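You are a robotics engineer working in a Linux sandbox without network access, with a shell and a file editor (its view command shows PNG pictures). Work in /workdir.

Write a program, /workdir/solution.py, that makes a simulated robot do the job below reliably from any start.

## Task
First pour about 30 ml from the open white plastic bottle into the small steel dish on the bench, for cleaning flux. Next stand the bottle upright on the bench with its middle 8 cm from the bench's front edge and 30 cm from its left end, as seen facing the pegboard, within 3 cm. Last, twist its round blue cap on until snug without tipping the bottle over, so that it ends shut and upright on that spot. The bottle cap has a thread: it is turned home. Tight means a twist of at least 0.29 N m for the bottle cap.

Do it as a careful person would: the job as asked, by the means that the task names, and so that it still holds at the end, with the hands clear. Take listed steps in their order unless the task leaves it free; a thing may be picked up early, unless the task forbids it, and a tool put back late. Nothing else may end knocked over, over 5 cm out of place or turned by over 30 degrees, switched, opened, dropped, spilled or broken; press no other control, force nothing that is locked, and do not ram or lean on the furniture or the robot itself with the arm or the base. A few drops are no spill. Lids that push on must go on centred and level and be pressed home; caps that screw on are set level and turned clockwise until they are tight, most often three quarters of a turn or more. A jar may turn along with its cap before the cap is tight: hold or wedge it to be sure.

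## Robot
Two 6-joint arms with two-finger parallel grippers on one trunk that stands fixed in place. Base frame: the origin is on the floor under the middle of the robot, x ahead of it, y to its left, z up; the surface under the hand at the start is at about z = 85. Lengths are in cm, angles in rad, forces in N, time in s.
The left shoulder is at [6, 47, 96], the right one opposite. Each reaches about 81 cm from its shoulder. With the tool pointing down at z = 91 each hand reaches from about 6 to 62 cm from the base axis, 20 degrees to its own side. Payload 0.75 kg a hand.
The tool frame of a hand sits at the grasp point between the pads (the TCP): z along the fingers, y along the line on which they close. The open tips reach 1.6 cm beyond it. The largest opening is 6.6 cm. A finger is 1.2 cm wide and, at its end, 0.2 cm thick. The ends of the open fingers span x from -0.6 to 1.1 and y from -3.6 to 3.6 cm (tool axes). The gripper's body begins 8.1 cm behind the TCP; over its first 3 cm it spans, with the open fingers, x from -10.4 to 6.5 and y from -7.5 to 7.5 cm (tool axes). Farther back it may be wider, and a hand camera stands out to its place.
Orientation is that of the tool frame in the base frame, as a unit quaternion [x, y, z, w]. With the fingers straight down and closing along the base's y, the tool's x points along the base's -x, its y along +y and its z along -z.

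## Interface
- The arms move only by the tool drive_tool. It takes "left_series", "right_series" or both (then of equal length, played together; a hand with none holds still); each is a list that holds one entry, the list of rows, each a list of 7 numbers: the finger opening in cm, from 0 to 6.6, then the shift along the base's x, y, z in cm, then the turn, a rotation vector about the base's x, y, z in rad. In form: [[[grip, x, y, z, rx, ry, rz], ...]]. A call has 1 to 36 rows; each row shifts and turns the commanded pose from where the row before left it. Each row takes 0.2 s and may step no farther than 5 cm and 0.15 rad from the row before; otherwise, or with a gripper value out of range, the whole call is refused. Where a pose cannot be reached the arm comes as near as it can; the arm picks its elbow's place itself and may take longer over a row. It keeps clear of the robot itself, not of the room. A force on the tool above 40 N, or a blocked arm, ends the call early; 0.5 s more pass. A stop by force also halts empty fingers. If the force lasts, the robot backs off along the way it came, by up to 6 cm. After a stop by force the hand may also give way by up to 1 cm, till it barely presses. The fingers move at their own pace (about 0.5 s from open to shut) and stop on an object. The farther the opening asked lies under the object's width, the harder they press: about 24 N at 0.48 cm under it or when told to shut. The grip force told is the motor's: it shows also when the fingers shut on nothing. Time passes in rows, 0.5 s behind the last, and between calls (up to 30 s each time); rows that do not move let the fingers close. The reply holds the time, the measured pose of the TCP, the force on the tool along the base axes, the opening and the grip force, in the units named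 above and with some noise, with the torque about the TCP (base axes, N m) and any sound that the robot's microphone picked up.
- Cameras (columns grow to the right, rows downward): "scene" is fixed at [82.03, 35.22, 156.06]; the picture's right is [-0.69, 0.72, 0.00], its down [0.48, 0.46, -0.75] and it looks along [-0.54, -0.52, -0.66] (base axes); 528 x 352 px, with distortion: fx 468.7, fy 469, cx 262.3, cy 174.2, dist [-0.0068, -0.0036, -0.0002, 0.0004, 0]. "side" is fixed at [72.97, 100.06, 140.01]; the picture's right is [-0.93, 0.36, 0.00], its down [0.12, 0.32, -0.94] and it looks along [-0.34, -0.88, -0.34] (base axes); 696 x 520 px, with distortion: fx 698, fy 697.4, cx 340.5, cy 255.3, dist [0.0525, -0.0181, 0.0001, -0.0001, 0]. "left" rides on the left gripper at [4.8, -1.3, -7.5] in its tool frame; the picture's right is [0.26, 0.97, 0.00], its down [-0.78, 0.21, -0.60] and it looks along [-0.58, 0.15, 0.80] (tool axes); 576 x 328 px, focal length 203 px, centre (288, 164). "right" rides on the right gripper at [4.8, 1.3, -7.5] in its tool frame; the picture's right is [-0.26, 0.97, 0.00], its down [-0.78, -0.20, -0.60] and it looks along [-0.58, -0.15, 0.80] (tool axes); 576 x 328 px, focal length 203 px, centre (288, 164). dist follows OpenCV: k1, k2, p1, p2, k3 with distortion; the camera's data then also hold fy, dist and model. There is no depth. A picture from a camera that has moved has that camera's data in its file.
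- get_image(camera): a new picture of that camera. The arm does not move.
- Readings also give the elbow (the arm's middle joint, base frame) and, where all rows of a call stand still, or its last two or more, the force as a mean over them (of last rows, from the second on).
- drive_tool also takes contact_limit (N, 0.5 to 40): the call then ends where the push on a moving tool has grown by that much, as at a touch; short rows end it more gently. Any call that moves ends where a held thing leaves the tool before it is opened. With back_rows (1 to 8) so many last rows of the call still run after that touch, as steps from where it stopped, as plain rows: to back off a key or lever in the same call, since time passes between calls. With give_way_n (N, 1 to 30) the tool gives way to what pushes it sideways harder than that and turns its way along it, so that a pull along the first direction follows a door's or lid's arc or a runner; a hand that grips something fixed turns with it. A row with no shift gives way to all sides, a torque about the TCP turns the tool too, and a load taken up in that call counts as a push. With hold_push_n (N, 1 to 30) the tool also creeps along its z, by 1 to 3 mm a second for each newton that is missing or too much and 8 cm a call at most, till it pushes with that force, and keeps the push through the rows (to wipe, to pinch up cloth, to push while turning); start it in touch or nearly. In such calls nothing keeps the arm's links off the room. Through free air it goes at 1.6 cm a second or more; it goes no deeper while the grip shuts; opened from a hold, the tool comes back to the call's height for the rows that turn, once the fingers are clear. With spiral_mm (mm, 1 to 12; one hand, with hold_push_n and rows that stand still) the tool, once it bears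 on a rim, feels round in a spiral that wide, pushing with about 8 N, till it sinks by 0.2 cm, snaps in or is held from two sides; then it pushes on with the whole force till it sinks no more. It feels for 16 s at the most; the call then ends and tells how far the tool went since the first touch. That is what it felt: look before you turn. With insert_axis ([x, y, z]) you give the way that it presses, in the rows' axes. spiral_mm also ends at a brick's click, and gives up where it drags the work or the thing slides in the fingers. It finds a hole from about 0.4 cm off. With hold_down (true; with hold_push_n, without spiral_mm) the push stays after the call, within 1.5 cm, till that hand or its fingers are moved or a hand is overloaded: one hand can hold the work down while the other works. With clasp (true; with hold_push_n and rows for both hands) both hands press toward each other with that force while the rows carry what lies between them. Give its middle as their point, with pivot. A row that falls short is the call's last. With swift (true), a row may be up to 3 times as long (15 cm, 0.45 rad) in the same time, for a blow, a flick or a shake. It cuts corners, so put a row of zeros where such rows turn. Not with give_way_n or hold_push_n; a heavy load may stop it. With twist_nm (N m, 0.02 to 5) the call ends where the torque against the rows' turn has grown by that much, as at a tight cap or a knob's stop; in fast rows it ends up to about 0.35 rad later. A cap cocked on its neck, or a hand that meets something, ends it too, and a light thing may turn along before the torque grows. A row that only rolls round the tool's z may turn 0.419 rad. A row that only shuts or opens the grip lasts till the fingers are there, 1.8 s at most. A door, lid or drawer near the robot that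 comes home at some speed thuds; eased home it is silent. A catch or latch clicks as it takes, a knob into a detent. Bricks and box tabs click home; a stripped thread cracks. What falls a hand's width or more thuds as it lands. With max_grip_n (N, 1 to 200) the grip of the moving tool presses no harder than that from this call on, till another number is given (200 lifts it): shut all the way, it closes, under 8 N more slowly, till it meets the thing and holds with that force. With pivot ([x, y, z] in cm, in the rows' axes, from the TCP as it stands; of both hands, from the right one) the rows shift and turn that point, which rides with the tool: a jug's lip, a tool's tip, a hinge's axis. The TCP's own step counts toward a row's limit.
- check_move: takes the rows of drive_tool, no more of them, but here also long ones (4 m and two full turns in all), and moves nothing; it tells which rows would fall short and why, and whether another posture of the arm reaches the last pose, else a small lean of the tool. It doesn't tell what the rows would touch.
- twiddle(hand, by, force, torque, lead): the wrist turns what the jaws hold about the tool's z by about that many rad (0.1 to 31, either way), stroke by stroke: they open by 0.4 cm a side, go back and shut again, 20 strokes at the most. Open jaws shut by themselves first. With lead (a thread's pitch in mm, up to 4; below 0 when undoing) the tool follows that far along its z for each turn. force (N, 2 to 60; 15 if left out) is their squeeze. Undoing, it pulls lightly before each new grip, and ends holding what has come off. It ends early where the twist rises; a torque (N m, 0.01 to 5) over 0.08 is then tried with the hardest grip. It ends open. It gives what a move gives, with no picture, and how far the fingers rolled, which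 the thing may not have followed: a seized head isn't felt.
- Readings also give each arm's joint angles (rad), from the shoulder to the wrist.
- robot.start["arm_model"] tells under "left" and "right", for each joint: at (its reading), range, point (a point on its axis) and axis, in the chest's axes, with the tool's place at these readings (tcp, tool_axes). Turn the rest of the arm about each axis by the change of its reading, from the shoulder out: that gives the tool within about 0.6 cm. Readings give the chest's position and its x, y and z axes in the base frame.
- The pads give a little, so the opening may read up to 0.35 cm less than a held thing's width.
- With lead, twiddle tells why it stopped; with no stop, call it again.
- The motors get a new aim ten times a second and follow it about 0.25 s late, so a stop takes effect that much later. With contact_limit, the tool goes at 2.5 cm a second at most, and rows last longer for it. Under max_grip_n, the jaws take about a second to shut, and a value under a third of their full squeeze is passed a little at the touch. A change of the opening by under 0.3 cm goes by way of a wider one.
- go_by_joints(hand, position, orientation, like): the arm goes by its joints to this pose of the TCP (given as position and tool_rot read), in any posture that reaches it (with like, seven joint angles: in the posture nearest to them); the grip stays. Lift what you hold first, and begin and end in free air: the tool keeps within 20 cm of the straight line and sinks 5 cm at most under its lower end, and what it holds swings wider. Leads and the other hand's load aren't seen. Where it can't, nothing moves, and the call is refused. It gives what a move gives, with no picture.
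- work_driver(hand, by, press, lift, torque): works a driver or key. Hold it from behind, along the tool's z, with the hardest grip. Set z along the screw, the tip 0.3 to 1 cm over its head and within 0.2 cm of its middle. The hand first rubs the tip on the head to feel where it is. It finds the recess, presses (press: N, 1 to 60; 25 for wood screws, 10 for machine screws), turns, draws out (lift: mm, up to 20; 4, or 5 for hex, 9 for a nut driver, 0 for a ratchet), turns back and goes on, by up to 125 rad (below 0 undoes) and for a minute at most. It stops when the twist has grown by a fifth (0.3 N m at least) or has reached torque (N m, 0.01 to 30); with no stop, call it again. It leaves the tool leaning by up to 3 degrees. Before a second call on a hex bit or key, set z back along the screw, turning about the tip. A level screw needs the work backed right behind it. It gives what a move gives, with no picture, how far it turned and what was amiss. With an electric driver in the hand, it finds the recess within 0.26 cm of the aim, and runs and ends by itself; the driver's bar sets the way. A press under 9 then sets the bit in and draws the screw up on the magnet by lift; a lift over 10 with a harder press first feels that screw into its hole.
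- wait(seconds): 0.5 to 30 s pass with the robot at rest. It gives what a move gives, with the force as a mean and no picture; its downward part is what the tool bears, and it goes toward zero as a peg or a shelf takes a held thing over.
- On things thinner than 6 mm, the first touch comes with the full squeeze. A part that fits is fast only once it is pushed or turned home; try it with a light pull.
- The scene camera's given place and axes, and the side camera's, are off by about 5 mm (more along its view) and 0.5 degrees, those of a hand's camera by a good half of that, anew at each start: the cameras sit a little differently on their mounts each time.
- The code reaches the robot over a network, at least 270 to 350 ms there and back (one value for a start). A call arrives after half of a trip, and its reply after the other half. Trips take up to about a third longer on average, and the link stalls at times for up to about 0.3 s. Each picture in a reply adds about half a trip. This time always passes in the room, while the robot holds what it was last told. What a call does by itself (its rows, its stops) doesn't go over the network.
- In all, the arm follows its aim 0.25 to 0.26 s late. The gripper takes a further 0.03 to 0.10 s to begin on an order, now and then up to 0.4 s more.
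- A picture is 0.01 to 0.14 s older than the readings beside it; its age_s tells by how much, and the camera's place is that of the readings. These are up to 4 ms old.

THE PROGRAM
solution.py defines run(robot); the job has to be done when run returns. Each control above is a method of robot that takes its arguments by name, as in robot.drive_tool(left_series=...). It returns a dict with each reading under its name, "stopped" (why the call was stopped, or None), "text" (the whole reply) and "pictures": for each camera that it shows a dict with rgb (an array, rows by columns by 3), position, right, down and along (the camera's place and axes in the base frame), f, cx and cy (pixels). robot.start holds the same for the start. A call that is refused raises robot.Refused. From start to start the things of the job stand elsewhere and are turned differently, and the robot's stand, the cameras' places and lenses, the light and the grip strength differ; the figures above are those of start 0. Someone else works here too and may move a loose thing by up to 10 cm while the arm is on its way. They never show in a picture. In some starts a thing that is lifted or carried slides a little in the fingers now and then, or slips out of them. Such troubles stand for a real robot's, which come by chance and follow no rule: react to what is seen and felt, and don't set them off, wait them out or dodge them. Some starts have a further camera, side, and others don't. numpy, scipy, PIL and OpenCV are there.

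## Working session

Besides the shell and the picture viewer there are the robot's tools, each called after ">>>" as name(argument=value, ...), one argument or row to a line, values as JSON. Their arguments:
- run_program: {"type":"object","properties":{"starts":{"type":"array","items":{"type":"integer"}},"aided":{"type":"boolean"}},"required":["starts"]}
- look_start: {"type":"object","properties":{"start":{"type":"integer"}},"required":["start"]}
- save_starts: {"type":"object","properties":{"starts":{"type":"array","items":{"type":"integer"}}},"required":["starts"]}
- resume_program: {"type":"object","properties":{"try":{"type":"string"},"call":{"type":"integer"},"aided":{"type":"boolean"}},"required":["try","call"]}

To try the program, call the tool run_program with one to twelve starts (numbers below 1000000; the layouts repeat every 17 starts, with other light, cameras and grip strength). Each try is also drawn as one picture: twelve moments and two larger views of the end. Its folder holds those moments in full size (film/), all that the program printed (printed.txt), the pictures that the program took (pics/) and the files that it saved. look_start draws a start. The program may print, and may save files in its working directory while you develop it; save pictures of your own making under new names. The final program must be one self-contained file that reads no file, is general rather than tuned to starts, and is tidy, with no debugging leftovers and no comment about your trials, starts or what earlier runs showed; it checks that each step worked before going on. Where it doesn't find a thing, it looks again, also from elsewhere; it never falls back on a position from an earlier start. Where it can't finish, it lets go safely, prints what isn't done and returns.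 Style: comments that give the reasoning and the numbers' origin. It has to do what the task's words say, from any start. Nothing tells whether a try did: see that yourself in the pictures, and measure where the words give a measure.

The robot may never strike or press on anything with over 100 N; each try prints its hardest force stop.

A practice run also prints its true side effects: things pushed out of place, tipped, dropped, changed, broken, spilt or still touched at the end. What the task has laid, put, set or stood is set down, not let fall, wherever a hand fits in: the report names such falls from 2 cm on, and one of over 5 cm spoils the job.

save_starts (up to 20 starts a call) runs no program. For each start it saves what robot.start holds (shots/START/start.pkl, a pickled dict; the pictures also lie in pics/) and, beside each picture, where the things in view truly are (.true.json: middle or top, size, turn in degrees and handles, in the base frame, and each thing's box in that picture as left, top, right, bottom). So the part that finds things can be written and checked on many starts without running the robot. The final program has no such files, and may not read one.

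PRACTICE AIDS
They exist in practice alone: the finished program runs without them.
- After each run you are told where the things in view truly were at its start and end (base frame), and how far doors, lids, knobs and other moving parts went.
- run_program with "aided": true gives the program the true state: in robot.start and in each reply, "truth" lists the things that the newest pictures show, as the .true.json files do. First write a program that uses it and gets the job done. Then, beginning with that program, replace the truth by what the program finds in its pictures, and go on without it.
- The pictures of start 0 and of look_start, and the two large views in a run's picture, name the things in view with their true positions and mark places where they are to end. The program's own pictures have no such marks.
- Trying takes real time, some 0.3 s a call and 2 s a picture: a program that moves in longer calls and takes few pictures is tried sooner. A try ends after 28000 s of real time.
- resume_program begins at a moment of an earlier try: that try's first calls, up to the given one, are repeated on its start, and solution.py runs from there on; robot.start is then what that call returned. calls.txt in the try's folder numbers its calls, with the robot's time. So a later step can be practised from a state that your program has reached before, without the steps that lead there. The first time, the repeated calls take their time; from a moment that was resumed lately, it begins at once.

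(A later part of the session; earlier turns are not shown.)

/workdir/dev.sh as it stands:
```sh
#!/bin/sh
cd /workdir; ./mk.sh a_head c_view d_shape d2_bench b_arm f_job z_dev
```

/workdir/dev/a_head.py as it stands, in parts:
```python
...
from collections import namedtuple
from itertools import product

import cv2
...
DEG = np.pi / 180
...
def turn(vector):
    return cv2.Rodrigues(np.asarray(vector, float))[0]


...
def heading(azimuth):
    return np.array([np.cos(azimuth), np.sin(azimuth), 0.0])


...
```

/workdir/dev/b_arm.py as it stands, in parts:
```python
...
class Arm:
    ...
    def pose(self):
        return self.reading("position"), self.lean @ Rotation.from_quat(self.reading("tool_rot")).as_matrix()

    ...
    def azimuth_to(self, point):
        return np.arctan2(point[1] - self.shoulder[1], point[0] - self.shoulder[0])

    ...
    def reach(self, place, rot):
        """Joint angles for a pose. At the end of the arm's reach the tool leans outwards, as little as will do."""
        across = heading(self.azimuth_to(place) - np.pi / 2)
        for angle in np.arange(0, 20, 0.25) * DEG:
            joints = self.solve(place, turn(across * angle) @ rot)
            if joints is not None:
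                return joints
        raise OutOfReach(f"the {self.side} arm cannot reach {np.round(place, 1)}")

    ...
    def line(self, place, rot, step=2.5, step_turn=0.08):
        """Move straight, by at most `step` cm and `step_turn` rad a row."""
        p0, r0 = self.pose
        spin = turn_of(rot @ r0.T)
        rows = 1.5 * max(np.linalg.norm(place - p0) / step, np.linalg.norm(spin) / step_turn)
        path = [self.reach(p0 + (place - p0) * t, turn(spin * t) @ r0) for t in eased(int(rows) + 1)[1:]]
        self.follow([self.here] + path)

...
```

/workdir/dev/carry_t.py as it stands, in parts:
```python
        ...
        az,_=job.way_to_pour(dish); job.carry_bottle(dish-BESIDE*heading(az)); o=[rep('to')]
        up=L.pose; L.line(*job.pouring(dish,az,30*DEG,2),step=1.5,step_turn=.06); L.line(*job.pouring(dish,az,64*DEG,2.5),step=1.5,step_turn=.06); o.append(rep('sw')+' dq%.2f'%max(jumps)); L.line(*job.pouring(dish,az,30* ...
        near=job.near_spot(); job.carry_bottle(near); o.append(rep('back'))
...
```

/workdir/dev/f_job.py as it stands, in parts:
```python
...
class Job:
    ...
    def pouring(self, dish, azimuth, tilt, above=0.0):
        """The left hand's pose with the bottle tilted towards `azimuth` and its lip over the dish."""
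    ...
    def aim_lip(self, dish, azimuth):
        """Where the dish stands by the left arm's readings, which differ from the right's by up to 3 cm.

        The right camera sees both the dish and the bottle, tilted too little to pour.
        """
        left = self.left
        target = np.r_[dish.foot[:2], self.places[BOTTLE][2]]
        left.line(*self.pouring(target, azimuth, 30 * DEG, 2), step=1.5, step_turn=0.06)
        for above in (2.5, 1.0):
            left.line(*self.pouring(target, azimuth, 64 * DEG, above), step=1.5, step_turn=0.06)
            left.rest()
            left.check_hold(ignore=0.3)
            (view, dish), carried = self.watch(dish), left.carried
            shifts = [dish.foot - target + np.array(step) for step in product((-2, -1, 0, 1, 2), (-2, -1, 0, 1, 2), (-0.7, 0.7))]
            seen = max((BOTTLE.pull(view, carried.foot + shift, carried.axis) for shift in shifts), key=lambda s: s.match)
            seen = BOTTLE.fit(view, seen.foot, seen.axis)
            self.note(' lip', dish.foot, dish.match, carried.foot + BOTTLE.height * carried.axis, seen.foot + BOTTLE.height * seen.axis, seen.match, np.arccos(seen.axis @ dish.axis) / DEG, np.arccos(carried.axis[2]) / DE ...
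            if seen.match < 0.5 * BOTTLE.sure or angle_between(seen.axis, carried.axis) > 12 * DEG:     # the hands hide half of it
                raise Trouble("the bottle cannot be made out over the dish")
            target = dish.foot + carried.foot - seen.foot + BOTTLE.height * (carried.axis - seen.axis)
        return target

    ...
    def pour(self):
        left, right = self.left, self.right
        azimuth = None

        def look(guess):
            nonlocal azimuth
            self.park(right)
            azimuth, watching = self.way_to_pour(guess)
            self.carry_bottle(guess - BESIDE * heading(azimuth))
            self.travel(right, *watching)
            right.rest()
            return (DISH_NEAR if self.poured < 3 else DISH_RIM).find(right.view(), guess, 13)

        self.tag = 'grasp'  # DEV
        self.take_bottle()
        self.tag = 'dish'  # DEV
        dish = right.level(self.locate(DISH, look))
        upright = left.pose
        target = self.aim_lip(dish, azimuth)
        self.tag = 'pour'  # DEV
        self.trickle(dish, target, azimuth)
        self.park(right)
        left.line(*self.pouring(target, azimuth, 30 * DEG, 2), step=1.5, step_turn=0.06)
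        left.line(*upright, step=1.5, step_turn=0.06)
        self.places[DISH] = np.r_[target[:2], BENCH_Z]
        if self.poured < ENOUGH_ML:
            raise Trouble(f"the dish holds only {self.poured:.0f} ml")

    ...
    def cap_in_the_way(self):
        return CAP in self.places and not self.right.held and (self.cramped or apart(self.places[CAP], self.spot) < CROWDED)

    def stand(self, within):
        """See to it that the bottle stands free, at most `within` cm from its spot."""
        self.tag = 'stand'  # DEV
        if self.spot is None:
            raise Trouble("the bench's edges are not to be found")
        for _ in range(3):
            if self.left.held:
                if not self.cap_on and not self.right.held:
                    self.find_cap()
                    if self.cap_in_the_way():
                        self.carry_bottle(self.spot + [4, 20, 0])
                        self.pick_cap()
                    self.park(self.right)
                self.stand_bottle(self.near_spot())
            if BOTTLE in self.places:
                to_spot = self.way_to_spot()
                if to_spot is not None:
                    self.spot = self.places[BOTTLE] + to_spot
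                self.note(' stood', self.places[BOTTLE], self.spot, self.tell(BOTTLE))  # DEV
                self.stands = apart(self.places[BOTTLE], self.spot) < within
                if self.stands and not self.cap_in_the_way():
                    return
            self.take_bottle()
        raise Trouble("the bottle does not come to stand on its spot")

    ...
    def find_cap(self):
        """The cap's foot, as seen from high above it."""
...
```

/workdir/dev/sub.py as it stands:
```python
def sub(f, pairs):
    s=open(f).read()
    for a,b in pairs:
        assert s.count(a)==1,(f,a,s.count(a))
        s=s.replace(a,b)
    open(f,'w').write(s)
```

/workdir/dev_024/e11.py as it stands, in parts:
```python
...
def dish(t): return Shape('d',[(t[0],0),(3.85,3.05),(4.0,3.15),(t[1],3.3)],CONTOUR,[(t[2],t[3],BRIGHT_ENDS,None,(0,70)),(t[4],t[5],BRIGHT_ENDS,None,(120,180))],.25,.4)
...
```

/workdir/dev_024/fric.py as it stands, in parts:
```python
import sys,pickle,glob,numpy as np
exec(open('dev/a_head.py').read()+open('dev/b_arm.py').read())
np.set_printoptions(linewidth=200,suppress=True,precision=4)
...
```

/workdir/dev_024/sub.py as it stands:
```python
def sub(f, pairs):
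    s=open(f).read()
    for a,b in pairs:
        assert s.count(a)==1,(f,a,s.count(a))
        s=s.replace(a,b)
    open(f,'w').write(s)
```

```bash
cd /workdir && python3 - <<'E'
import sys,re; sys.path.insert(0,'dev')
from sub import sub
sub('dev/b_arm.py',[
('''        """Joint angles for a pose. At the end of the arm's reach the tool leans outwards, as little as will do."""
        across = heading(self.azimuth_to(place) - np.pi / 2)
''','''        """Joint angles for a pose. Where there are none, the tool leans as little as will do: a steep one
        outwards, which gains reach, and a flat one downwards, which bends the wrist."""
        across = heading(self.azimuth_to(place) - np.pi / 2) * (1 if rot[2, 2] < -0.85 else -1)
'''),
])
E
./dev.sh; for k in 1 2 3 4 5 6; do python3 dev/carry_t.py $k 7 ; done > /tmp/ct.txt; grep -c . /tmp/ct.txt; grep TROUBLE /tmp/ct.txt; grep -E "ease0\.0|ease-|dq0\.[4-9]|dq1|z[0-3]\." /tmp/ct.txt
```

```text
102
12     TROUBLE the dish is on the bottle's spot
0     TROUBLE the left arm cannot reach [46.3 11.4 93.2]
12     TROUBLE the left arm cannot reach [38.5  3.7 93.2]
5     TROUBLE the left arm cannot reach [49.7 15.3 93.2]
7 g-20 to n20 z4.5-4.5 tilt0 ease0.41 az-11 dish8.1 off0% | sw n53 z4.3-5.7 tilt64 ease0.00 az-92 dish7.8 off0% dq0.59 | back n29 z4.5-4.5 tilt0 ease0.32 az-20 dish7.7 off0% down ease 0.56 room 11.0
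10 g-20 to n12 z4.5-4.5 tilt0 ease0.31 az-20 dish8.0 off0% | sw n53 z4.3-5.7 tilt64 ease0.00 az-102 dish7.8 off0% dq0.74 | back n26 z4.5-4.5 tilt0 ease0.44 az-20 dish8.1 off0% down ease 0.56 room 2.0
0 g-20 to n30 z4.5-4.5 tilt0 ease0.36 az-11 dish8.4 off0% | sw n60 z4.3-5.7 tilt64 ease0.00 az-109 dish7.8 off0% dq0.60 | back n34 z4.5-4.5 tilt0 ease0.31 az-20 dish8.0 off0% down ease 0.38 room 9.1
4 g-20 to n29 z4.5-4.5 tilt0 ease0.30 az-14 dish7.7 off0% | sw n50 z4.3-5.7 tilt64 ease0.00 az-87 dish7.8 off0% dq0.73 | back n29 z4.5-4.5 tilt0 ease0.34 az-20 dish7.9 off0% down ease 0.55 room 10.7
5 g-20 to n36 z4.5-4.5 tilt0 ease0.34 az-11 dish7.7 off0% | sw n32 z4.4-5.7 tilt64 ease0.06 az-34 dish7.8 off28% dq0.31 | back n36 z4.5-4.5 tilt0 ease0.33 az-20 dish7.7 off0% down ease 0.56 room 22.3
8 g-80 to n25 z4.5-4.5 tilt0 ease0.29 az-74 dish3.9 off8% | sw n32 z4.4-5.7 tilt64 ease0.08 az-51 dish7.8 off100% dq0.29 | back n36 z4.5-4.5 tilt0 ease0.29 az-95 dish8.2 off2% down ease 0.32 room 7.1
12 g-35 to n39 z4.5-4.5 tilt0 ease0.32 az-20 dish8.1 off0% | sw n51 z4.4-5.7 tilt64 ease0.00 az-97 dish7.8 off0% dq0.50 | back n27 z4.5-4.5 tilt0 ease0.45 az-20 dish8.3 off0% down ease 0.56 room 2.8
4 g-20 to n34 z4.5-4.5 tilt0 ease0.42 az-5 dish7.7 off0% | sw n56 z4.3-5.7 tilt64 ease0.00 az-93 dish7.8 off0% dq0.53 | back n33 z4.5-4.5 tilt0 ease0.30 az-20 dish7.7 off0% down ease 0.55 room 14.5
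2 g-20 to n21 z4.5-4.5 tilt0 ease0.39 az-5 dish8.2 off0% | sw n50 z4.3-5.7 tilt64 ease0.00 az-79 dish7.8 off18% dq0.63 | back n36 z4.5-4.5 tilt0 ease0.30 az-20 dish8.2 off0% down ease 0.56 room 18.1
13 g-70 to n22 z4.5-4.5 tilt0 ease0.30 az-73 dish8.2 off0% | sw n32 z4.4-5.7 tilt64 ease0.07 az-51 dish7.8 off0% dq0.30 | back n22 z4.5-4.5 tilt0 ease0.30 az-88 dish8.4 off0% down ease 0.33 room 1.9
7 g-20 to n30 z4.5-4.5 tilt0 ease0.34 az-11 dish8.3 off0% | sw n58 z4.3-5.7 tilt64 ease0.00 az-106 dish7.8 off0% dq0.74 | back n32 z4.5-4.5 tilt0 ease0.30 az-20 dish8.0 off0% down ease 0.56 room 11.8
4 g-30 to n42 z4.5-4.5 tilt0 ease0.35 az-6 dish7.8 off0% | sw n54 z4.3-5.7 tilt64 ease0.00 az-90 dish7.8 off9% dq0.62 | back n38 z4.5-4.5 tilt0 ease0.30 az-21 dish8.0 off0% down ease 0.56 room 17.3
7 g-20 to n24 z4.5-4.5 tilt0 ease0.39 az-11 dish8.2 off0% | sw n48 z4.3-5.7 tilt64 ease0.00 az-79 dish7.8 off0% dq0.70 | back n32 z4.5-4.5 tilt0 ease0.32 az-20 dish8.2 off0% down ease 0.56 room 13.7
```

```bash
cd /workdir && python3 - <<'E'
import sys,re; sys.path.insert(0,'dev')
from sub import sub
sub('dev/f_job.py',[
('''        upright = left.pose
''','''        # The hand tilts before it turns to the dish. Flat and in line with the forearm, the wrist would be straight.
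        place, upright = left.pose
        tilted = turn(upright[:, 1] * 30 * DEG) @ upright
        left.line(place, tilted, step_turn=0.06)
'''),
('''        left.line(*self.pouring(target, azimuth, 30 * DEG, 2), step=1.5, step_turn=0.06)
        left.line(*upright, step=1.5, step_turn=0.06)
''','''        for rot in (tilted, upright):
            left.line(place, rot, step=1.5, step_turn=0.06)
'''),
('''        left.line(*self.pouring(target, azimuth, 30 * DEG, 2), step=1.5, step_turn=0.06)
''',''),
])
sub('dev/carry_t.py',[("up=L.pose; L.line(*job.pouring(dish,az,30*DEG,2),step=1.5,step_turn=.06);","up=L.pose; ti=(up[0],turn(up[1][:,1]*30*DEG)@up[1]); L.line(*ti,step=1.5,step_turn=.06); assert ti[1][2,2]<-.8;"),("L.line(*job.pouring(dish,az,30*DEG,2));L.line(*up)","L.line(*ti);L.line(*up)")])
E
./dev.sh; python3 dev/carry_t.py | cut -d'|' -f2; for k in 1 2 3 4 5 6; do python3 dev/carry_t.py $k 7 ; done > /tmp/ct.txt; grep -c . /tmp/ct.txt; grep TROUBLE /tmp/ct.txt; grep -E "ease0\.0|ease-|dq0\.[4-9]|dq1|z[0-3]\." /tmp/ct.txt
```

```text
 sw n36 z4.1-5.7 tilt64 ease0.46 az-49 dish8.6 off33% dq0.12 
 sw n36 z4.1-5.7 tilt64 ease0.47 az-36 dish8.6 off100% dq0.11 
 sw n35 z4.1-5.7 tilt64 ease0.41 az-43 dish8.6 off0% dq0.13 
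 sw n44 z4.1-5.7 tilt64 ease0.41 az-49 dish8.7 off100% dq0.09 
 sw n34 z4.1-5.7 tilt64 ease0.34 az-43 dish8.6 off0% dq0.15 
 sw n34 z4.1-5.7 tilt64 ease0.37 az-41 dish8.7 off0% dq0.14 
 sw n38 z4.1-5.7 tilt64 ease0.56 az-62 dish8.6 off92% dq0.10 
 sw n35 z4.1-5.7 tilt64 ease0.40 az-43 dish8.6 off0% dq0.13 
 sw n39 z4.1-5.7 tilt64 ease0.44 az-52 dish8.7 off100% dq0.09 
 sw n36 z4.1-5.7 tilt64 ease0.47 az-57 dish8.6 off100% dq0.12 
 sw n36 z4.1-5.7 tilt64 ease0.48 az-56 dish8.7 off0% dq0.12 
 sw n42 z4.1-5.7 tilt64 ease0.43 az-51 dish8.6 off100% dq0.09 
 sw n37 z4.1-5.7 tilt64 ease0.53 az-59 dish8.6 off0% dq0.11 
 sw n41 z4.1-5.7 tilt64 ease0.43 az-53 dish8.6 off90% dq0.10 
 sw n40 z4.1-5.7 tilt64 ease0.40 az-37 dish8.6 off37% dq0.09 
 sw n42 z4.1-5.7 tilt64 ease0.42 az-50 dish8.7 off100% dq0.09 
 sw n45 z4.1-5.7 tilt64 ease0.41 az-47 dish8.6 off93% dq0.09 
102
12     TROUBLE the dish is on the bottle's spot
0     TROUBLE the left arm cannot reach [46.3 11.4 93.2]
12     TROUBLE the left arm cannot reach [38.5  3.7 93.2]
5     TROUBLE the left arm cannot reach [49.7 15.3 93.2]
```

```bash
cd /workdir && python3 - <<'E'
import sys,re; sys.path.insert(0,'dev')
from sub import sub
sub('dev/a_head.py',[('from itertools import product\n','from contextlib import suppress\nfrom itertools import product\n')])
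sub('dev/f_job.py',[
('''                    self.find_cap()
                    if self.cap_in_the_way():
''','''                    with suppress(Trouble):        # without its cap, the bottle can still be stood
                        self.find_cap()
                    if self.cap_in_the_way():
'''),
])
E
./dev.sh; python3 -c "print([ (n,n%17) for n in [207,212,215,219,220,217,216,210,213,218,204,205]])"
```

```text
[(207, 3), (212, 8), (215, 11), (219, 15), (220, 16), (217, 13), (216, 12), (210, 6), (213, 9), (218, 14), (204, 0), (205, 1)]
```

>>> run_program(
  starts=[207,212,215,219,220,217,216,210,213,218,204,205],
  aided=true,
)

```text
start 207: the program ran to its end; ended at 390 s after 227 calls; force stops 0; side effects: none; picture: runs/025_start207/film.png
truly, at the start (base frame, cm): alcohol bottle middle [37.6, 8.4, 91.4], turned 119.0 degrees; steel dish middle [28.8, 20.5, 86.6], turned 87.0 degrees; bench left end top [41.0, 5.0, 85.0], turned -90.0 degrees; bottle cap middle [30.0, -15.0, 85.8], turned -90.0 degrees; flux brush middle [49.2, 11.1, 86.0], turned -86.0 degrees; spare memory chip middle [50.2, -11.5, 85.8], turned -95.0 degrees; windowed chip middle [50.3, -17.2, 85.9], turned -92.0 degrees; chip tray middle [52.2, -15.0, 85.4], turned -90.0 degrees; spare memory chip middle [54.2, -11.5, 85.8], turned -86.0 degrees; windowed chip middle [54.1, -17.2, 85.9], turned -87.0 degrees; tester socket lever middle [53.5, -26.1, 90.1], turned to 0.0 degrees (shut 0.0, open 85.0); cartridge middle [60.9, 4.8, 86.0], turned -93.0 degrees; cartridge middle [60.9, -2.7, 86.0], turned -85.0 degrees; block battery middle [60.1, -21.4, 85.8], turned -6.0 degrees; test key middle [54.2, -32.0, 87.8], slid to -0.0 (shut 0.0, open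 0.2); memory chip tester middle [56.7, -29.0, 87.2], turned -90.0 degrees
truly, at the end (base frame, cm): alcohol bottle middle [30.2, -5.4, 91.4], turned 116.0 degrees; steel dish middle [28.8, 20.5, 86.6], turned 87.0 degrees; bench left end top [41.0, 5.0, 85.0], turned -90.0 degrees; bottle cap middle [30.2, -5.4, 97.4], turned 70.0 degrees; tester socket lever middle [53.5, -26.1, 90.1], turned to 0.0 degrees (shut 0.0, open 85.0); test key middle [54.2, -32.0, 87.8], slid to -0.0 (shut 0.0, open 0.2); windowed chip middle [50.3, -17.2, 85.9], turned -92.0 degrees; spare memory chip middle [50.2, -11.5, 85.8], turned -95.0 degrees; chip tray middle [52.2, -15.0, 85.4], turned -90.0 degrees; memory chip tester middle [56.7, -29.0, 87.2], turned -90.0 degrees; windowed chip middle [54.1, -17.2, 85.9], turned -87.0 degrees; flux brush middle [49.2, 11.1, 86.0], turned -86.0 degrees; spare memory chip middle [54.2, -11.5, 85.8], turned -86.0 degrees
truly, parts that move: tester socket lever turns from 0 (shut) to 85 (open) degrees: 0 at the start, 0 to 0 on the way, 0 at the end; test key slides from 0 (shut) to 2 (open) mm: -0 at the start, -0 to -0 on the way, -0 at the end; eraser drawer slides from 0 (shut) to 85 (open) mm: 0 at the start, 0 to 0 on the way, 0 at the end; eraser start key slides from 0 (shut) to 2 (open) mm: -0 at the start, -0 to -0 on the way, -0 at the end
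Done: about 38 ml are poured, the bottle stands on its spot, and its cap is tight.

start 212: the program ran to its end; ended at 374 s after 218 calls; force stops 0; side effects: none; picture: runs/025_start212/film.png
truly, at the start (base frame, cm): alcohol bottle middle [31.2, 5.2, 91.4], turned -95.0 degrees; steel dish middle [31.4, 14.9, 86.6], turned -29.0 degrees; bench left end top [41.0, 0.0, 85.0], turned -90.0 degrees; bottle cap middle [30.0, -20.0, 85.8], turned -90.0 degrees; flux brush middle [49.2, 8.4, 86.0], turned -86.0 degrees; spare memory chip middle [50.2, -16.5, 85.8], turned -95.0 degrees; windowed chip middle [50.3, -22.2, 85.9], turned -92.0 degrees; chip tray middle [52.2, -20.0, 85.4], turned -90.0 degrees; spare memory chip middle [54.2, -16.5, 85.8], turned -86.0 degrees; windowed chip middle [54.1, -22.2, 85.9], turned -87.0 degrees; tester socket lever middle [53.5, -31.1, 90.1], turned to 0.0 degrees (shut 0.0, open 85.0); cartridge middle [60.9, -0.2, 86.0], turned -93.0 degrees; cartridge middle [60.9, -7.7, 86.0], turned -85.0 degrees; block battery middle [60.1, -26.4, 85.8], turned -6.0 degrees; memory chip tester middle [56.7, -34.0, 87.2], turned -90.0 degrees
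truly, at the end (base frame, cm): alcohol bottle middle [29.9, -10.2, 91.4], turned -97.0 degrees; steel dish middle [31.4, 14.9, 86.6], turned -29.0 degrees; bench left end top [41.0, 0.0, 85.0], turned -90.0 degrees; bottle cap middle [29.9, -10.2, 97.4], turned 75.0 degrees; tester socket lever middle [53.5, -31.1, 90.1], turned to 0.0 degrees (shut 0.0, open 85.0); windowed chip middle [50.3, -22.2, 85.9], turned -92.0 degrees; spare memory chip middle [50.2, -16.5, 85.8], turned -95.0 degrees; chip tray middle [52.2, -20.0, 85.4], turned -90.0 degrees; windowed chip middle [54.1, -22.2, 85.9], turned -87.0 degrees; memory chip tester middle [56.7, -34.0, 87.2], turned -90.0 degrees; spare memory chip middle [54.2, -16.5, 85.8], turned -86.0 degrees; flux brush middle [49.2, 8.4, 86.0], turned -86.0 degrees
truly, parts that move: tester socket lever turns from 0 (shut) to 85 (open) degrees: 0 at the start, 0 to 0 on the way, 0 at the end; test key slides from 0 (shut) to 2 (open) mm: -0 at the start, -0 to -0 on the way, -0 at the end
Done: about 32 ml are poured, the bottle stands on its spot, and its cap is tight.

start 215: the program ran to its end; ended at 438 s after 261 calls; force stops 0; side effects: none; picture: runs/025_start215/film.png
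truly, at the start (base frame, cm): alcohol bottle middle [41.5, 4.6, 91.4], turned 168.0 degrees; steel dish middle [29.9, 18.0, 86.6], turned -115.0 degrees; bench left end top [41.0, 5.0, 85.0], turned -90.0 degrees; bottle cap middle [30.0, -15.0, 85.8], turned -90.0 degrees; flux brush middle [49.2, 10.8, 86.0], turned -86.0 degrees; spare memory chip middle [50.2, -11.5, 85.8], turned -95.0 degrees; windowed chip middle [50.3, -17.2, 85.9], turned -92.0 degrees; chip tray middle [52.2, -15.0, 85.4], turned -90.0 degrees; tester socket lever middle [53.5, -26.0, 90.1], turned to 0.0 degrees (shut 0.0, open 85.0); spare memory chip middle [54.2, -11.5, 85.8], turned -86.0 degrees; windowed chip middle [54.1, -17.2, 85.9], turned -87.0 degrees; test key middle [54.2, -32.0, 87.8], slid to -0.0 (shut 0.0, open 0.2); cartridge middle [60.9, 4.8, 86.0], turned -93.0 degrees; memory chip tester middle [56.8, -29.0, 87.2], turned -90.0 degrees; block battery middle [60.2, -21.4, 85.8], turned -6.0 degrees; cartridge middle [60.9, -2.7, 86.0], turned -85.0 degrees
truly, at the end (base frame, cm): alcohol bottle middle [30.1, -5.4, 91.4], turned 170.0 degrees; steel dish middle [29.9, 18.0, 86.6], turned -114.0 degrees; bench left end top [41.0, 5.0, 85.0], turned -90.0 degrees; bottle cap middle [30.1, -5.4, 97.4], turned 78.0 degrees; tester socket lever middle [53.5, -26.0, 90.1], turned to 0.0 degrees (shut 0.0, open 85.0); windowed chip middle [50.3, -17.2, 85.9], turned -92.0 degrees; spare memory chip middle [50.2, -11.5, 85.8], turned -95.0 degrees; chip tray middle [52.2, -15.0, 85.4], turned -90.0 degrees; memory chip tester middle [56.8, -29.0, 87.2], turned -90.0 degrees; flux brush middle [49.2, 10.8, 86.0], turned -86.0 degrees; windowed chip middle [54.1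, -17.2, 85.9], turned -87.0 degrees
truly, parts that move: tester socket lever turns from 0 (shut) to 85 (open) degrees: 0 at the start, 0 to 0 on the way, 0 at the end; test key slides from 0 (shut) to 2 (open) mm: -0 at the start, -0 to -0 on the way, -0 at the end; eraser start key slides from 0 (shut) to 2 (open) mm: -0 at the start, -0 to -0 on the way, -0 at the end; eraser drawer slides from 0 (shut) to 85 (open) mm: 0 at the start, 0 to 0 on the way, 0 at the end
Done: about 32 ml are poured, the bottle stands on its spot, and its cap is tight.

start 219: the program ran to its end; ended at 374 s after 214 calls; force stops 0; side effects: none; picture: runs/025_start219/film.png
truly, at the start (base frame, cm): alcohol bottle middle [32.3, 2.8, 91.4], turned 25.0 degrees; steel dish middle [30.5, 18.2, 86.6], turned 81.0 degrees; bench left end top [41.0, 5.0, 85.0], turned -90.0 degrees; bottle cap middle [30.0, -15.0, 85.8], turned -90.0 degrees; flux brush middle [49.2, 7.9, 86.0], turned -86.0 degrees; spare memory chip middle [50.2, -11.5, 85.8], turned -95.0 degrees; windowed chip middle [50.3, -17.2, 85.9], turned -92.0 degrees; chip tray middle [52.2, -15.0, 85.4], turned -90.0 degrees; spare memory chip middle [54.2, -11.5, 85.8], turned -86.0 degrees; windowed chip middle [54.1, -17.2, 85.9], turned -87.0 degrees; cartridge middle [60.9, 4.8, 86.0], turned -93.0 degrees; test key middle [54.2, -32.0, 87.8], slid to -0.0 (shut 0.0, open 0.2); cartridge middle [60.9, -2.7, 86.0], turned -85.0 degrees; memory chip tester middle [56.7, -29.0, 87.2], turned -90.0 degrees; block battery middle [60.1, -21.4, 85.8], turned -6.0 degrees; block battery middle [62.0, -28.1, 88.8], turned -90.0 degrees
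truly, at the end (base frame, cm): alcohol bottle middle [29.5, -5.0, 91.4], turned 25.0 degrees; steel dish middle [30.5, 18.2, 86.6], turned 81.0 degrees; bench left end top [41.0, 5.0, 85.0], turned -90.0 degrees; bottle cap middle [29.5, -5.0, 97.4], turned 83.0 degrees; test key middle [54.2, -32.0, 87.8], slid to -0.0 (shut 0.0, open 0.2); windowed chip middle [50.3, -17.2, 85.9], turned -92.0 degrees; spare memory chip middle [50.2, -11.5, 85.8], turned -95.0 degrees; memory chip tester middle [56.7, -29.0, 87.2], turned -90.0 degrees; chip tray middle [52.2, -15.0, 85.4], turned -90.0 degrees; windowed chip middle [54.1, -17.2, 85.9], turned -87.0 degrees; flux brush middle [49.2, 7.9, 86.0], turned -86.0 degrees; spare memory chip middle [54.2, -11.5, 85.8], turned -86.0 degrees
truly, parts that move: test key slides from 0 (shut) to 2 (open) mm: -0 at the start, -0 to -0 on the way, -0 at the end; eraser start key slides from 0 (shut) to 2 (open) mm: -0 at the start, -0 to -0 on the way, -0 at the end; tester socket lever turns from 0 (shut) to 85 (open) degrees: 0 at the start, 0 to 0 on the way, 0 at the end
Done: about 32 ml are poured, the bottle stands on its spot, and its cap is tight.

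start 220: the program ran to its end; ended at 508 s after 308 calls; force stops 0; side effects: none; picture: runs/025_start220/film.png
truly, at the start (base frame, cm): alcohol bottle middle [41.8, 9.1, 91.4], turned -78.0 degrees; steel dish middle [29.5, 22.1, 86.6], turned 128.0 degrees; bench left end top [41.0, 10.0, 85.0], turned -90.0 degrees; bottle cap middle [30.0, -10.0, 85.8], turned -90.0 degrees; flux brush middle [49.2, 16.4, 86.0], turned -86.0 degrees; spare memory chip middle [50.2, -6.5, 85.8], turned -95.0 degrees; windowed chip middle [50.3, -12.2, 85.9], turned -92.0 degrees; tester socket lever middle [53.5, -21.0, 90.1], turned to 0.0 degrees (shut 0.0, open 85.0); chip tray middle [52.2, -10.0, 85.4], turned -90.0 degrees; windowed chip middle [54.1, -12.2, 85.9], turned -87.0 degrees; spare memory chip middle [54.2, -6.5, 85.8], turned -86.0 degrees; cartridge middle [60.9, 9.8, 86.0], turned -93.0 degrees; test key middle [54.2, -27.0, 87.8], slid to -0.0 (shut 0.0, open 0.2); memory chip tester middle [56.8, -24.0, 87.2], turned -90.0 degrees; cartridge middle [60.9, 2.3, 86.0], turned -85.0 degrees; block battery middle [60.2, -16.4, 85.8], turned -6.0 degrees
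truly, at the end (base frame, cm): alcohol bottle middle [30.1, -0.6, 91.4], turned -81.0 degrees; steel dish middle [29.5, 22.1, 86.6], turned 129.0 degrees; bench left end top [41.0, 10.0, 85.0], turned -90.0 degrees; bottle cap middle [30.1, -0.6, 97.4], turned 85.0 degrees; tester socket lever middle [53.5, -21.0, 90.1], turned to 0.0 degrees (shut 0.0, open 85.0); flux brush middle [49.2, 16.4, 86.0], turned -86.0 degrees; test key middle [54.2, -27.0, 87.8], slid to -0.0 (shut 0.0, open 0.2); windowed chip middle [50.3, -12.2, 85.9], turned -92.0 degrees; memory chip tester middle [56.8, -24.0, 87.2], turned -90.0 degrees; chip tray middle [52.2, -10.0, 85.4], turned -90.0 degrees; windowed chip middle [54.1, -12.2, 85.9], turned -87.0 degrees
truly, parts that move: tester socket lever turns from 0 (shut) to 85 (open) degrees: 0 at the start, 0 to 0 on the way, 0 at the end; test key slides from 0 (shut) to 2 (open) mm: -0 at the start, -0 to -0 on the way, -0 at the end; eraser start key slides from 0 (shut) to 2 (open) mm: -0 at the start, -0 to -0 on the way, -0 at the end; eraser drawer slides from 0 (shut) to 85 (open) mm: 0 at the start, 0 to 0 on the way, 0 at the end
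Done: about 30 ml are poured, the bottle stands on its spot, and its cap is tight.

start 217: the program ran to its end; ended at 411 s after 248 calls; force stops 0; side effects: none; picture: runs/025_start217/film.png
truly, at the start (base frame, cm): alcohol bottle middle [41.3, 13.8, 91.4], turned -39.0 degrees; steel dish middle [29.0, 16.1, 86.6], turned -92.0 degrees; bench left end top [41.0, 10.0, 85.0], turned -90.0 degrees; bottle cap middle [30.0, -10.0, 85.8], turned -90.0 degrees; flux brush middle [49.2, 13.1, 86.0], turned -86.0 degrees; spare memory chip middle [50.2, -6.5, 85.8], turned -95.0 degrees; windowed chip middle [50.3, -12.2, 85.9], turned -92.0 degrees; chip tray middle [52.2, -10.0, 85.4], turned -90.0 degrees; spare memory chip middle [54.2, -6.5, 85.8], turned -86.0 degrees; windowed chip middle [54.1, -12.2, 85.9], turned -87.0 degrees; tester socket lever middle [53.5, -21.1, 90.1], turned to 0.0 degrees (shut 0.0, open 85.0); cartridge middle [60.9, 9.8, 86.0], turned -93.0 degrees; cartridge middle [60.9, 2.3, 86.0], turned -85.0 degrees; test key middle [54.2, -27.0, 87.8], slid to -0.0 (shut 0.0, open 0.2); block battery middle [60.1, -16.4, 85.8], turned -6.0 degrees; memory chip tester middle [56.7, -24.0, 87.2], turned -90.0 degrees
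truly, at the end (base frame, cm): alcohol bottle middle [30.4, -0.2, 91.4], turned -70.0 degrees; steel dish middle [29.0, 16.1, 86.6], turned -92.0 degrees; bench left end top [41.0, 10.0, 85.0], turned -90.0 degrees; bottle cap middle [30.4, -0.2, 97.4], turned 19.0 degrees; tester socket lever middle [53.5, -21.1, 90.1], turned to 0.0 degrees (shut 0.0, open 85.0); test key middle [54.2, -27.0, 87.8], slid to -0.0 (shut 0.0, open 0.2); flux brush middle [49.2, 13.1, 86.0], turned -86.0 degrees; windowed chip middle [50.3, -12.2, 85.9], turned -92.0 degrees; memory chip tester middle [56.7, -24.0, 87.2], turned -90.0 degrees; windowed chip middle [54.1, -12.2, 85.9], turned -87.0 degrees; chip tray middle [52.2, -10.0, 85.4], turned -90.0 degrees; spare memory chip middle [50.2, -6.5, 85.8], turned -95.0 degrees
truly, parts that move: tester socket lever turns from 0 (shut) to 85 (open) degrees: 0 at the start, 0 to 0 on the way, 0 at the end; test key slides from 0 (shut) to 2 (open) mm: -0 at the start, -0 to -0 on the way, -0 at the end; eraser start key slides from 0 (shut) to 2 (open) mm: -0 at the start, -0 to -0 on the way, -0 at the end; eraser drawer slides from 0 (shut) to 85 (open) mm: 0 at the start, 0 to 0 on the way, 0 at the end; eraser timer dial turns from 0 (shut) to 270 (open) degrees: 0 at the start, 0 to 0 on the way, 0 at the end
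Done: about 30 ml are poured, the bottle stands on its spot, and its cap is tight.

start 216: the program ran to its end; ended at 475 s after 276 calls; force stops 0; side effects: none; picture: runs/025_start216/film.png
truly, at the start (base frame, cm): alcohol bottle middle [42.9, -9.6, 91.4], turned -93.0 degrees; steel dish middle [31.8, 4.2, 86.6], turned 174.0 degrees; bench left end top [41.0, 5.0, 85.0], turned -90.0 degrees; bottle cap middle [30.0, -15.0, 85.8], turned -90.0 degrees; tester socket lever middle [53.5, -26.0, 90.1], turned to 0.0 degrees (shut 0.0, open 85.0); windowed chip middle [50.3, -17.2, 85.9], turned -92.0 degrees; test key middle [54.2, -32.0, 87.8], slid to -0.0 (shut 0.0, open 0.2); spare memory chip middle [50.2, -11.5, 85.8], turned -95.0 degrees; chip tray middle [52.2, -15.0, 85.4], turned -90.0 degrees; windowed chip middle [54.1, -17.2, 85.9], turned -87.0 degrees; memory chip tester middle [56.8, -29.0, 87.2], turned -90.0 degrees; flux brush middle [49.2, -0.1, 86.0], turned -86.0 degrees; spare memory chip middle [54.2, -11.5, 85.8], turned -86.0 degrees; block battery middle [62.0, -28.0, 88.8], turned -90.0 degrees; block battery middle [60.2, -21.4, 85.8], turned -6.0 degrees; eraser timer dial middle [67.4, -21.2, 88.4], turned to 0.0 degrees (shut 0.0, open 270.0)
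truly, at the end (base frame, cm): alcohol bottle middle [30.4, -4.9, 91.4], turned -98.0 degrees; steel dish middle [31.8, 4.2, 86.6], turned 174.0 degrees; bench left end top [41.0, 5.0, 85.0], turned -90.0 degrees; bottle cap middle [30.4, -4.9, 97.4], turned -104.0 degrees; tester socket lever middle [53.5, -26.0, 90.1], turned to 0.0 degrees (shut 0.0, open 85.0); test key middle [54.2, -32.0, 87.8], slid to -0.0 (shut 0.0, open 0.2); windowed chip middle [50.3, -17.2, 85.9], turned -92.0 degrees; spare memory chip middle [50.2, -11.5, 85.8], turned -95.0 degrees; memory chip tester middle [56.8, -29.0, 87.2], turned -90.0 degrees; chip tray middle [52.2, -15.0, 85.4], turned -90.0 degrees; windowed chip middle [54.1, -17.2, 85.9], turned -87.0 degrees
truly, parts that move: tester socket lever turns from 0 (shut) to 85 (open) degrees: 0 at the start, 0 to 0 on the way, 0 at the end; test key slides from 0 (shut) to 2 (open) mm: -0 at the start, -0 to -0 on the way, -0 at the end; eraser timer dial turns from 0 (shut) to 270 (open) degrees: 0 at the start, 0 to 0 on the way, 0 at the end; eraser start key slides from 0 (shut) to 2 (open) mm: -0 at the start, -0 to -0 on the way, -0 at the end; eraser drawer slides from 0 (shut) to 85 (open) mm: 0 at the start, 0 to 0 on the way, 0 at the end
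Starting afresh: the bottle slides in the left hand
Done: about 26 ml are poured, the bottle stands on its spot, and its cap is tight.

start 210: the program ran to its end; ended at 418 s after 239 calls; force stops 0; side effects: none; picture: runs/025_start210/film.png
truly, at the start (base frame, cm): alcohol bottle middle [43.1, -7.4, 91.4], turned 122.0 degrees; steel dish middle [27.5, 5.8, 86.6], turned -124.0 degrees; bench left end top [41.0, 5.0, 85.0], turned -90.0 degrees; bottle cap middle [30.0, -15.0, 85.8], turned -90.0 degrees; tester socket lever middle [53.5, -26.0, 90.1], turned to 0.0 degrees (shut 0.0, open 85.0); windowed chip middle [50.3, -17.2, 85.9], turned -92.0 degrees; test key middle [54.2, -32.0, 87.8], slid to -0.0 (shut 0.0, open 0.2); spare memory chip middle [50.2, -11.5, 85.8], turned -95.0 degrees; chip tray middle [52.2, -15.0, 85.4], turned -90.0 degrees; windowed chip middle [54.1, -17.2, 85.9], turned -87.0 degrees; memory chip tester middle [56.8, -29.0, 87.2], turned -90.0 degrees; spare memory chip middle [54.2, -11.5, 85.8], turned -86.0 degrees; block battery middle [62.0, -28.0, 88.8], turned -90.0 degrees; flux brush middle [53.0, 5.0, 86.0], turned -86.0 degrees; block battery middle [60.2, -21.4, 85.8], turned -6.0 degrees; eraser timer dial middle [67.4, -21.2, 88.4], turned to 0.0 degrees (shut 0.0, open 270.0)
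truly, at the end (base frame, cm): alcohol bottle middle [30.0, -5.5, 91.4], turned 121.0 degrees; steel dish middle [27.5, 5.8, 86.6], turned -124.0 degrees; bench left end top [41.0, 5.0, 85.0], turned -90.0 degrees; bottle cap middle [30.0, -5.5, 97.4], turned 36.0 degrees; tester socket lever middle [53.5, -26.0, 90.1], turned to 0.0 degrees (shut 0.0, open 85.0); test key middle [54.2, -32.0, 87.8], slid to -0.0 (shut 0.0, open 0.2); windowed chip middle [50.3, -17.2, 85.9], turned -92.0 degrees; spare memory chip middle [50.2, -11.5, 85.8], turned -95.0 degrees; memory chip tester middle [56.8, -29.0, 87.2], turned -90.0 degrees; chip tray middle [52.2, -15.0, 85.4], turned -90.0 degrees; windowed chip middle [54.1, -17.2, 85.9], turned -87.0 degrees; spare memory chip middle [54.2, -11.5, 85.8], turned -86.0 degrees
truly, parts that move: tester socket lever turns from 0 (shut) to 85 (open) degrees: 0 at the start, 0 to 0 on the way, 0 at the end; test key slides from 0 (shut) to 2 (open) mm: -0 at the start, -0 to -0 on the way, -0 at the end; eraser timer dial turns from 0 (shut) to 270 (open) degrees: 0 at the start, 0 to 0 on the way, 0 at the end; eraser start key slides from 0 (shut) to 2 (open) mm: -0 at the start, -0 to -0 on the way, -0 at the end; eraser drawer slides from 0 (shut) to 85 (open) mm: 0 at the start, 0 to 0 on the way, 0 at the end
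Done: about 26 ml are poured, the bottle stands on its spot, and its cap is tight.

start 213: the program ran to its end; ended at 391 s after 216 calls; force stops 0; side effects: none; picture: runs/025_start213/film.png
truly, at the start (base frame, cm): alcohol bottle middle [48.5, 5.9, 91.4], turned 82.0 degrees; steel dish middle [32.5, 6.5, 86.6], turned 39.0 degrees; bench left end top [46.0, 0.0, 85.0], turned -90.0 degrees; bottle cap middle [35.0, -20.0, 85.8], turned -90.0 degrees; spare memory chip middle [55.2, -16.5, 85.8], turned -95.0 degrees; windowed chip middle [55.3, -22.2, 85.9], turned -92.0 degrees; chip tray middle [57.2, -20.0, 85.4], turned -90.0 degrees; spare memory chip middle [59.2, -16.5, 85.8], turned -86.0 degrees; tester socket lever middle [58.5, -31.0, 90.1], turned to 0.0 degrees (shut 0.0, open 85.0); windowed chip middle [59.1, -22.2, 85.9], turned -87.0 degrees; flux brush middle [57.0, 0.0, 86.0], turned -86.0 degrees; test key middle [59.2, -37.0, 87.8], slid to -0.0 (shut 0.0, open 0.2); memory chip tester middle [61.8, -34.0, 87.2], turned -90.0 degrees; cartridge middle [65.9, -7.7, 86.0], turned -85.0 degrees; block battery middle [65.2, -26.4, 85.8], turned -6.0 degrees; cartridge middle [65.9, -0.2, 86.0], turned -93.0 degrees
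truly, at the end (base frame, cm): alcohol bottle middle [34.8, -10.3, 91.4], turned 76.0 degrees; steel dish middle [32.5, 6.5, 86.6], turned 39.0 degrees; bench left end top [46.0, 0.0, 85.0], turned -90.0 degrees; bottle cap middle [34.8, -10.3, 97.4], turned 22.0 degrees; tester socket lever middle [58.5, -31.0, 90.1], turned to 0.0 degrees (shut 0.0, open 85.0); windowed chip middle [55.3, -22.2, 85.9], turned -92.0 degrees; spare memory chip middle [55.2, -16.5, 85.8], turned -95.0 degrees; test key middle [59.2, -37.0, 87.8], slid to -0.0 (shut 0.0, open 0.2); chip tray middle [57.2, -20.0, 85.4], turned -90.0 degrees
truly, parts that move: tester socket lever turns from 0 (shut) to 85 (open) degrees: 0 at the start, 0 to 0 on the way, 0 at the end; test key slides from 0 (shut) to 2 (open) mm: -0 at the start, -0 to -0 on the way, -0 at the end; eraser drawer slides from 0 (shut) to 85 (open) mm: 0 at the start, 0 to 0 on the way, 0 at the end; eraser timer dial turns from 0 (shut) to 270 (open) degrees: 0 at the start, 0 to 0 on the way, 0 at the end; eraser start key slides from 0 (shut) to 2 (open) mm: -0 at the start, -0 to -0 on the way, -0 at the end
Done: about 34 ml are poured, the bottle stands on its spot, and its cap is tight.

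start 218: the program ran to its end; ended at 434 s after 246 calls; force stops 0; side effects: none; picture: runs/025_start218/film.png
truly, at the start (base frame, cm): alcohol bottle middle [40.4, 8.2, 91.4], turned -100.0 degrees; steel dish middle [37.6, 23.3, 86.6], turned -161.0 degrees; bench left end top [41.0, 10.0, 85.0], turned -90.0 degrees; bottle cap middle [30.0, -10.0, 85.8], turned -90.0 degrees; flux brush middle [49.2, 19.0, 86.0], turned -86.0 degrees; spare memory chip middle [50.2, -6.5, 85.8], turned -95.0 degrees; windowed chip middle [50.3, -12.2, 85.9], turned -92.0 degrees; chip tray middle [52.2, -10.0, 85.4], turned -90.0 degrees; tester socket lever middle [53.5, -21.0, 90.1], turned to 0.0 degrees (shut 0.0, open 85.0); spare memory chip middle [54.2, -6.5, 85.8], turned -86.0 degrees; windowed chip middle [54.1, -12.2, 85.9], turned -87.0 degrees; test key middle [54.2, -27.0, 87.8], slid to -0.0 (shut 0.0, open 0.2); cartridge middle [60.9, 9.8, 86.0], turned -93.0 degrees; memory chip tester middle [56.8, -24.0, 87.2], turned -90.0 degrees; block battery middle [60.2, -16.4, 85.8], turned -6.0 degrees; cartridge middle [60.9, 2.3, 86.0], turned -85.0 degrees
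truly, at the end (base frame, cm): alcohol bottle middle [29.6, 0.0, 91.4], turned -105.0 degrees; steel dish middle [37.6, 23.3, 86.6], turned -160.0 degrees; bench left end top [41.0, 10.0, 85.0], turned -90.0 degrees; bottle cap middle [29.6, 0.0, 97.4], turned -64.0 degrees; tester socket lever middle [53.5, -21.0, 90.1], turned to 0.0 degrees (shut 0.0, open 85.0); test key middle [54.2, -27.0, 87.8], slid to -0.0 (shut 0.0, open 0.2); flux brush middle [49.2, 19.0, 86.0], turned -86.0 degrees; windowed chip middle [50.3, -12.2, 85.9], turned -92.0 degrees; memory chip tester middle [56.8, -24.0, 87.2], turned -90.0 degrees; windowed chip middle [54.1, -12.2, 85.9], turned -87.0 degrees; chip tray middle [52.2, -10.0, 85.4], turned -90.0 degrees; spare memory chip middle [50.2, -6.5, 85.8], turned -95.0 degrees
truly, parts that move: tester socket lever turns from 0 (shut) to 85 (open) degrees: 0 at the start, 0 to 0 on the way, 0 at the end; test key slides from 0 (shut) to 2 (open) mm: -0 at the start, -0 to -0 on the way, -0 at the end; eraser drawer slides from 0 (shut) to 85 (open) mm: 0 at the start, 0 to 0 on the way, 0 at the end; eraser timer dial turns from 0 (shut) to 270 (open) degrees: 0 at the start, 0 to 0 on the way, 0 at the end; eraser start key slides from 0 (shut) to 2 (open) mm: -0 at the start, -0 to -0 on the way, -0 at the end
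Starting afresh: the bottle slides in the left hand
Done: about 34 ml are poured, the bottle stands on its spot, and its cap is tight.

start 204: the program ran to its end; ended at 472 s after 283 calls; force stops 0; side effects: none; picture: runs/025_start204/film.png
truly, at the start (base frame, cm): alcohol bottle middle [48.3, -4.0, 91.4], turned 78.0 degrees; steel dish middle [37.6, 10.8, 86.6], turned -155.0 degrees; bench left end top [46.0, 0.0, 85.0], turned -90.0 degrees; bottle cap middle [35.0, -20.0, 85.8], turned -90.0 degrees; spare memory chip middle [55.2, -16.5, 85.8], turned -95.0 degrees; windowed chip middle [55.3, -22.2, 85.9], turned -92.0 degrees; flux brush middle [54.2, -3.2, 86.0], turned -86.0 degrees; chip tray middle [57.2, -20.0, 85.4], turned -90.0 degrees; spare memory chip middle [59.2, -16.5, 85.8], turned -86.0 degrees; tester socket lever middle [58.5, -31.0, 90.1], turned to 0.0 degrees (shut 0.0, open 85.0); windowed chip middle [59.1, -22.2, 85.9], turned -87.0 degrees; test key middle [59.2, -37.0, 87.8], slid to -0.0 (shut 0.0, open 0.2); memory chip tester middle [61.8, -34.0, 87.2], turned -90.0 degrees; block battery middle [65.2, -26.4, 85.8], turned -6.0 degrees; cartridge middle [65.9, -7.7, 86.0], turned -85.0 degrees; block battery middle [67.0, -33.0, 88.8], turned -90.0 degrees
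truly, at the end (base frame, cm): alcohol bottle middle [35.4, -9.8, 91.4], turned 81.0 degrees; steel dish middle [37.6, 10.8, 86.6], turned -155.0 degrees; bench left end top [46.0, 0.0, 85.0], turned -90.0 degrees; bottle cap middle [35.4, -9.8, 97.4], turned 66.0 degrees; tester socket lever middle [58.5, -31.0, 90.1], turned to 0.0 degrees (shut 0.0, open 85.0); windowed chip middle [55.3, -22.2, 85.9], turned -92.0 degrees; spare memory chip middle [55.2, -16.5, 85.8], turned -95.0 degrees; test key middle [59.2, -37.0, 87.8], slid to -0.0 (shut 0.0, open 0.2); chip tray middle [57.2, -20.0, 85.4], turned -90.0 degrees
truly, parts that move: tester socket lever turns from 0 (shut) to 85 (open) degrees: 0 at the start, 0 to 0 on the way, 0 at the end; test key slides from 0 (shut) to 2 (open) mm: -0 at the start, -0 to -0 on the way, -0 at the end; eraser start key slides from 0 (shut) to 2 (open) mm: -0 at the start, -0 to -0 on the way, -0 at the end; eraser drawer slides from 0 (shut) to 85 (open) mm: 0 at the start, 0 to 0 on the way, 0 at the end
Done: about 34 ml are poured, the bottle stands on its spot, and its cap is tight.

start 205: the program ran to its end; ended at 393 s after 229 calls; force stops 0; side effects: none; picture: runs/025_start205/film.png
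truly, at the start (base frame, cm): alcohol bottle middle [41.1, 3.0, 91.4], turned -84.0 degrees; steel dish middle [42.1, 20.4, 86.6], turned 90.0 degrees; bench left end top [46.0, 5.0, 85.0], turned -90.0 degrees; bottle cap middle [35.0, -15.0, 85.8], turned -90.0 degrees; flux brush middle [54.2, 14.0, 86.0], turned -86.0 degrees; spare memory chip middle [55.2, -11.5, 85.8], turned -95.0 degrees; windowed chip middle [55.3, -17.2, 85.9], turned -92.0 degrees; chip tray middle [57.2, -15.0, 85.4], turned -90.0 degrees; tester socket lever middle [58.5, -26.1, 90.1], turned to 0.0 degrees (shut 0.0, open 85.0); spare memory chip middle [59.2, -11.5, 85.8], turned -86.0 degrees; windowed chip middle [59.1, -17.2, 85.9], turned -87.0 degrees; test key middle [59.2, -32.0, 87.8], slid to -0.0 (shut 0.0, open 0.2); cartridge middle [65.9, 4.8, 86.0], turned -93.0 degrees
truly, at the end (base frame, cm): alcohol bottle middle [35.2, -5.1, 91.4], turned -91.0 degrees; steel dish middle [42.1, 20.4, 86.6], turned 90.0 degrees; bench left end top [46.0, 5.0, 85.0], turned -90.0 degrees; bottle cap middle [35.2, -5.1, 97.4], turned 71.0 degrees; tester socket lever middle [58.5, -26.1, 90.1], turned to 0.0 degrees (shut 0.0, open 85.0); windowed chip middle [55.3, -17.2, 85.9], turned -92.0 degrees; test key middle [59.2, -32.0, 87.8], slid to -0.0 (shut 0.0, open 0.2); flux brush middle [54.2, 14.0, 86.0], turned -86.0 degrees
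truly, parts that move: tester socket lever turns from 0 (shut) to 85 (open) degrees: 0 at the start, 0 to 0 on the way, 0 at the end; test key slides from 0 (shut) to 2 (open) mm: -0 at the start, -0 to -0 on the way, -0 at the end; eraser start key slides from 0 (shut) to 2 (open) mm: -0 at the start, -0 to -0 on the way, -0 at the end
Done: about 32 ml are poured, the bottle stands on its spot, and its cap is tight.
```

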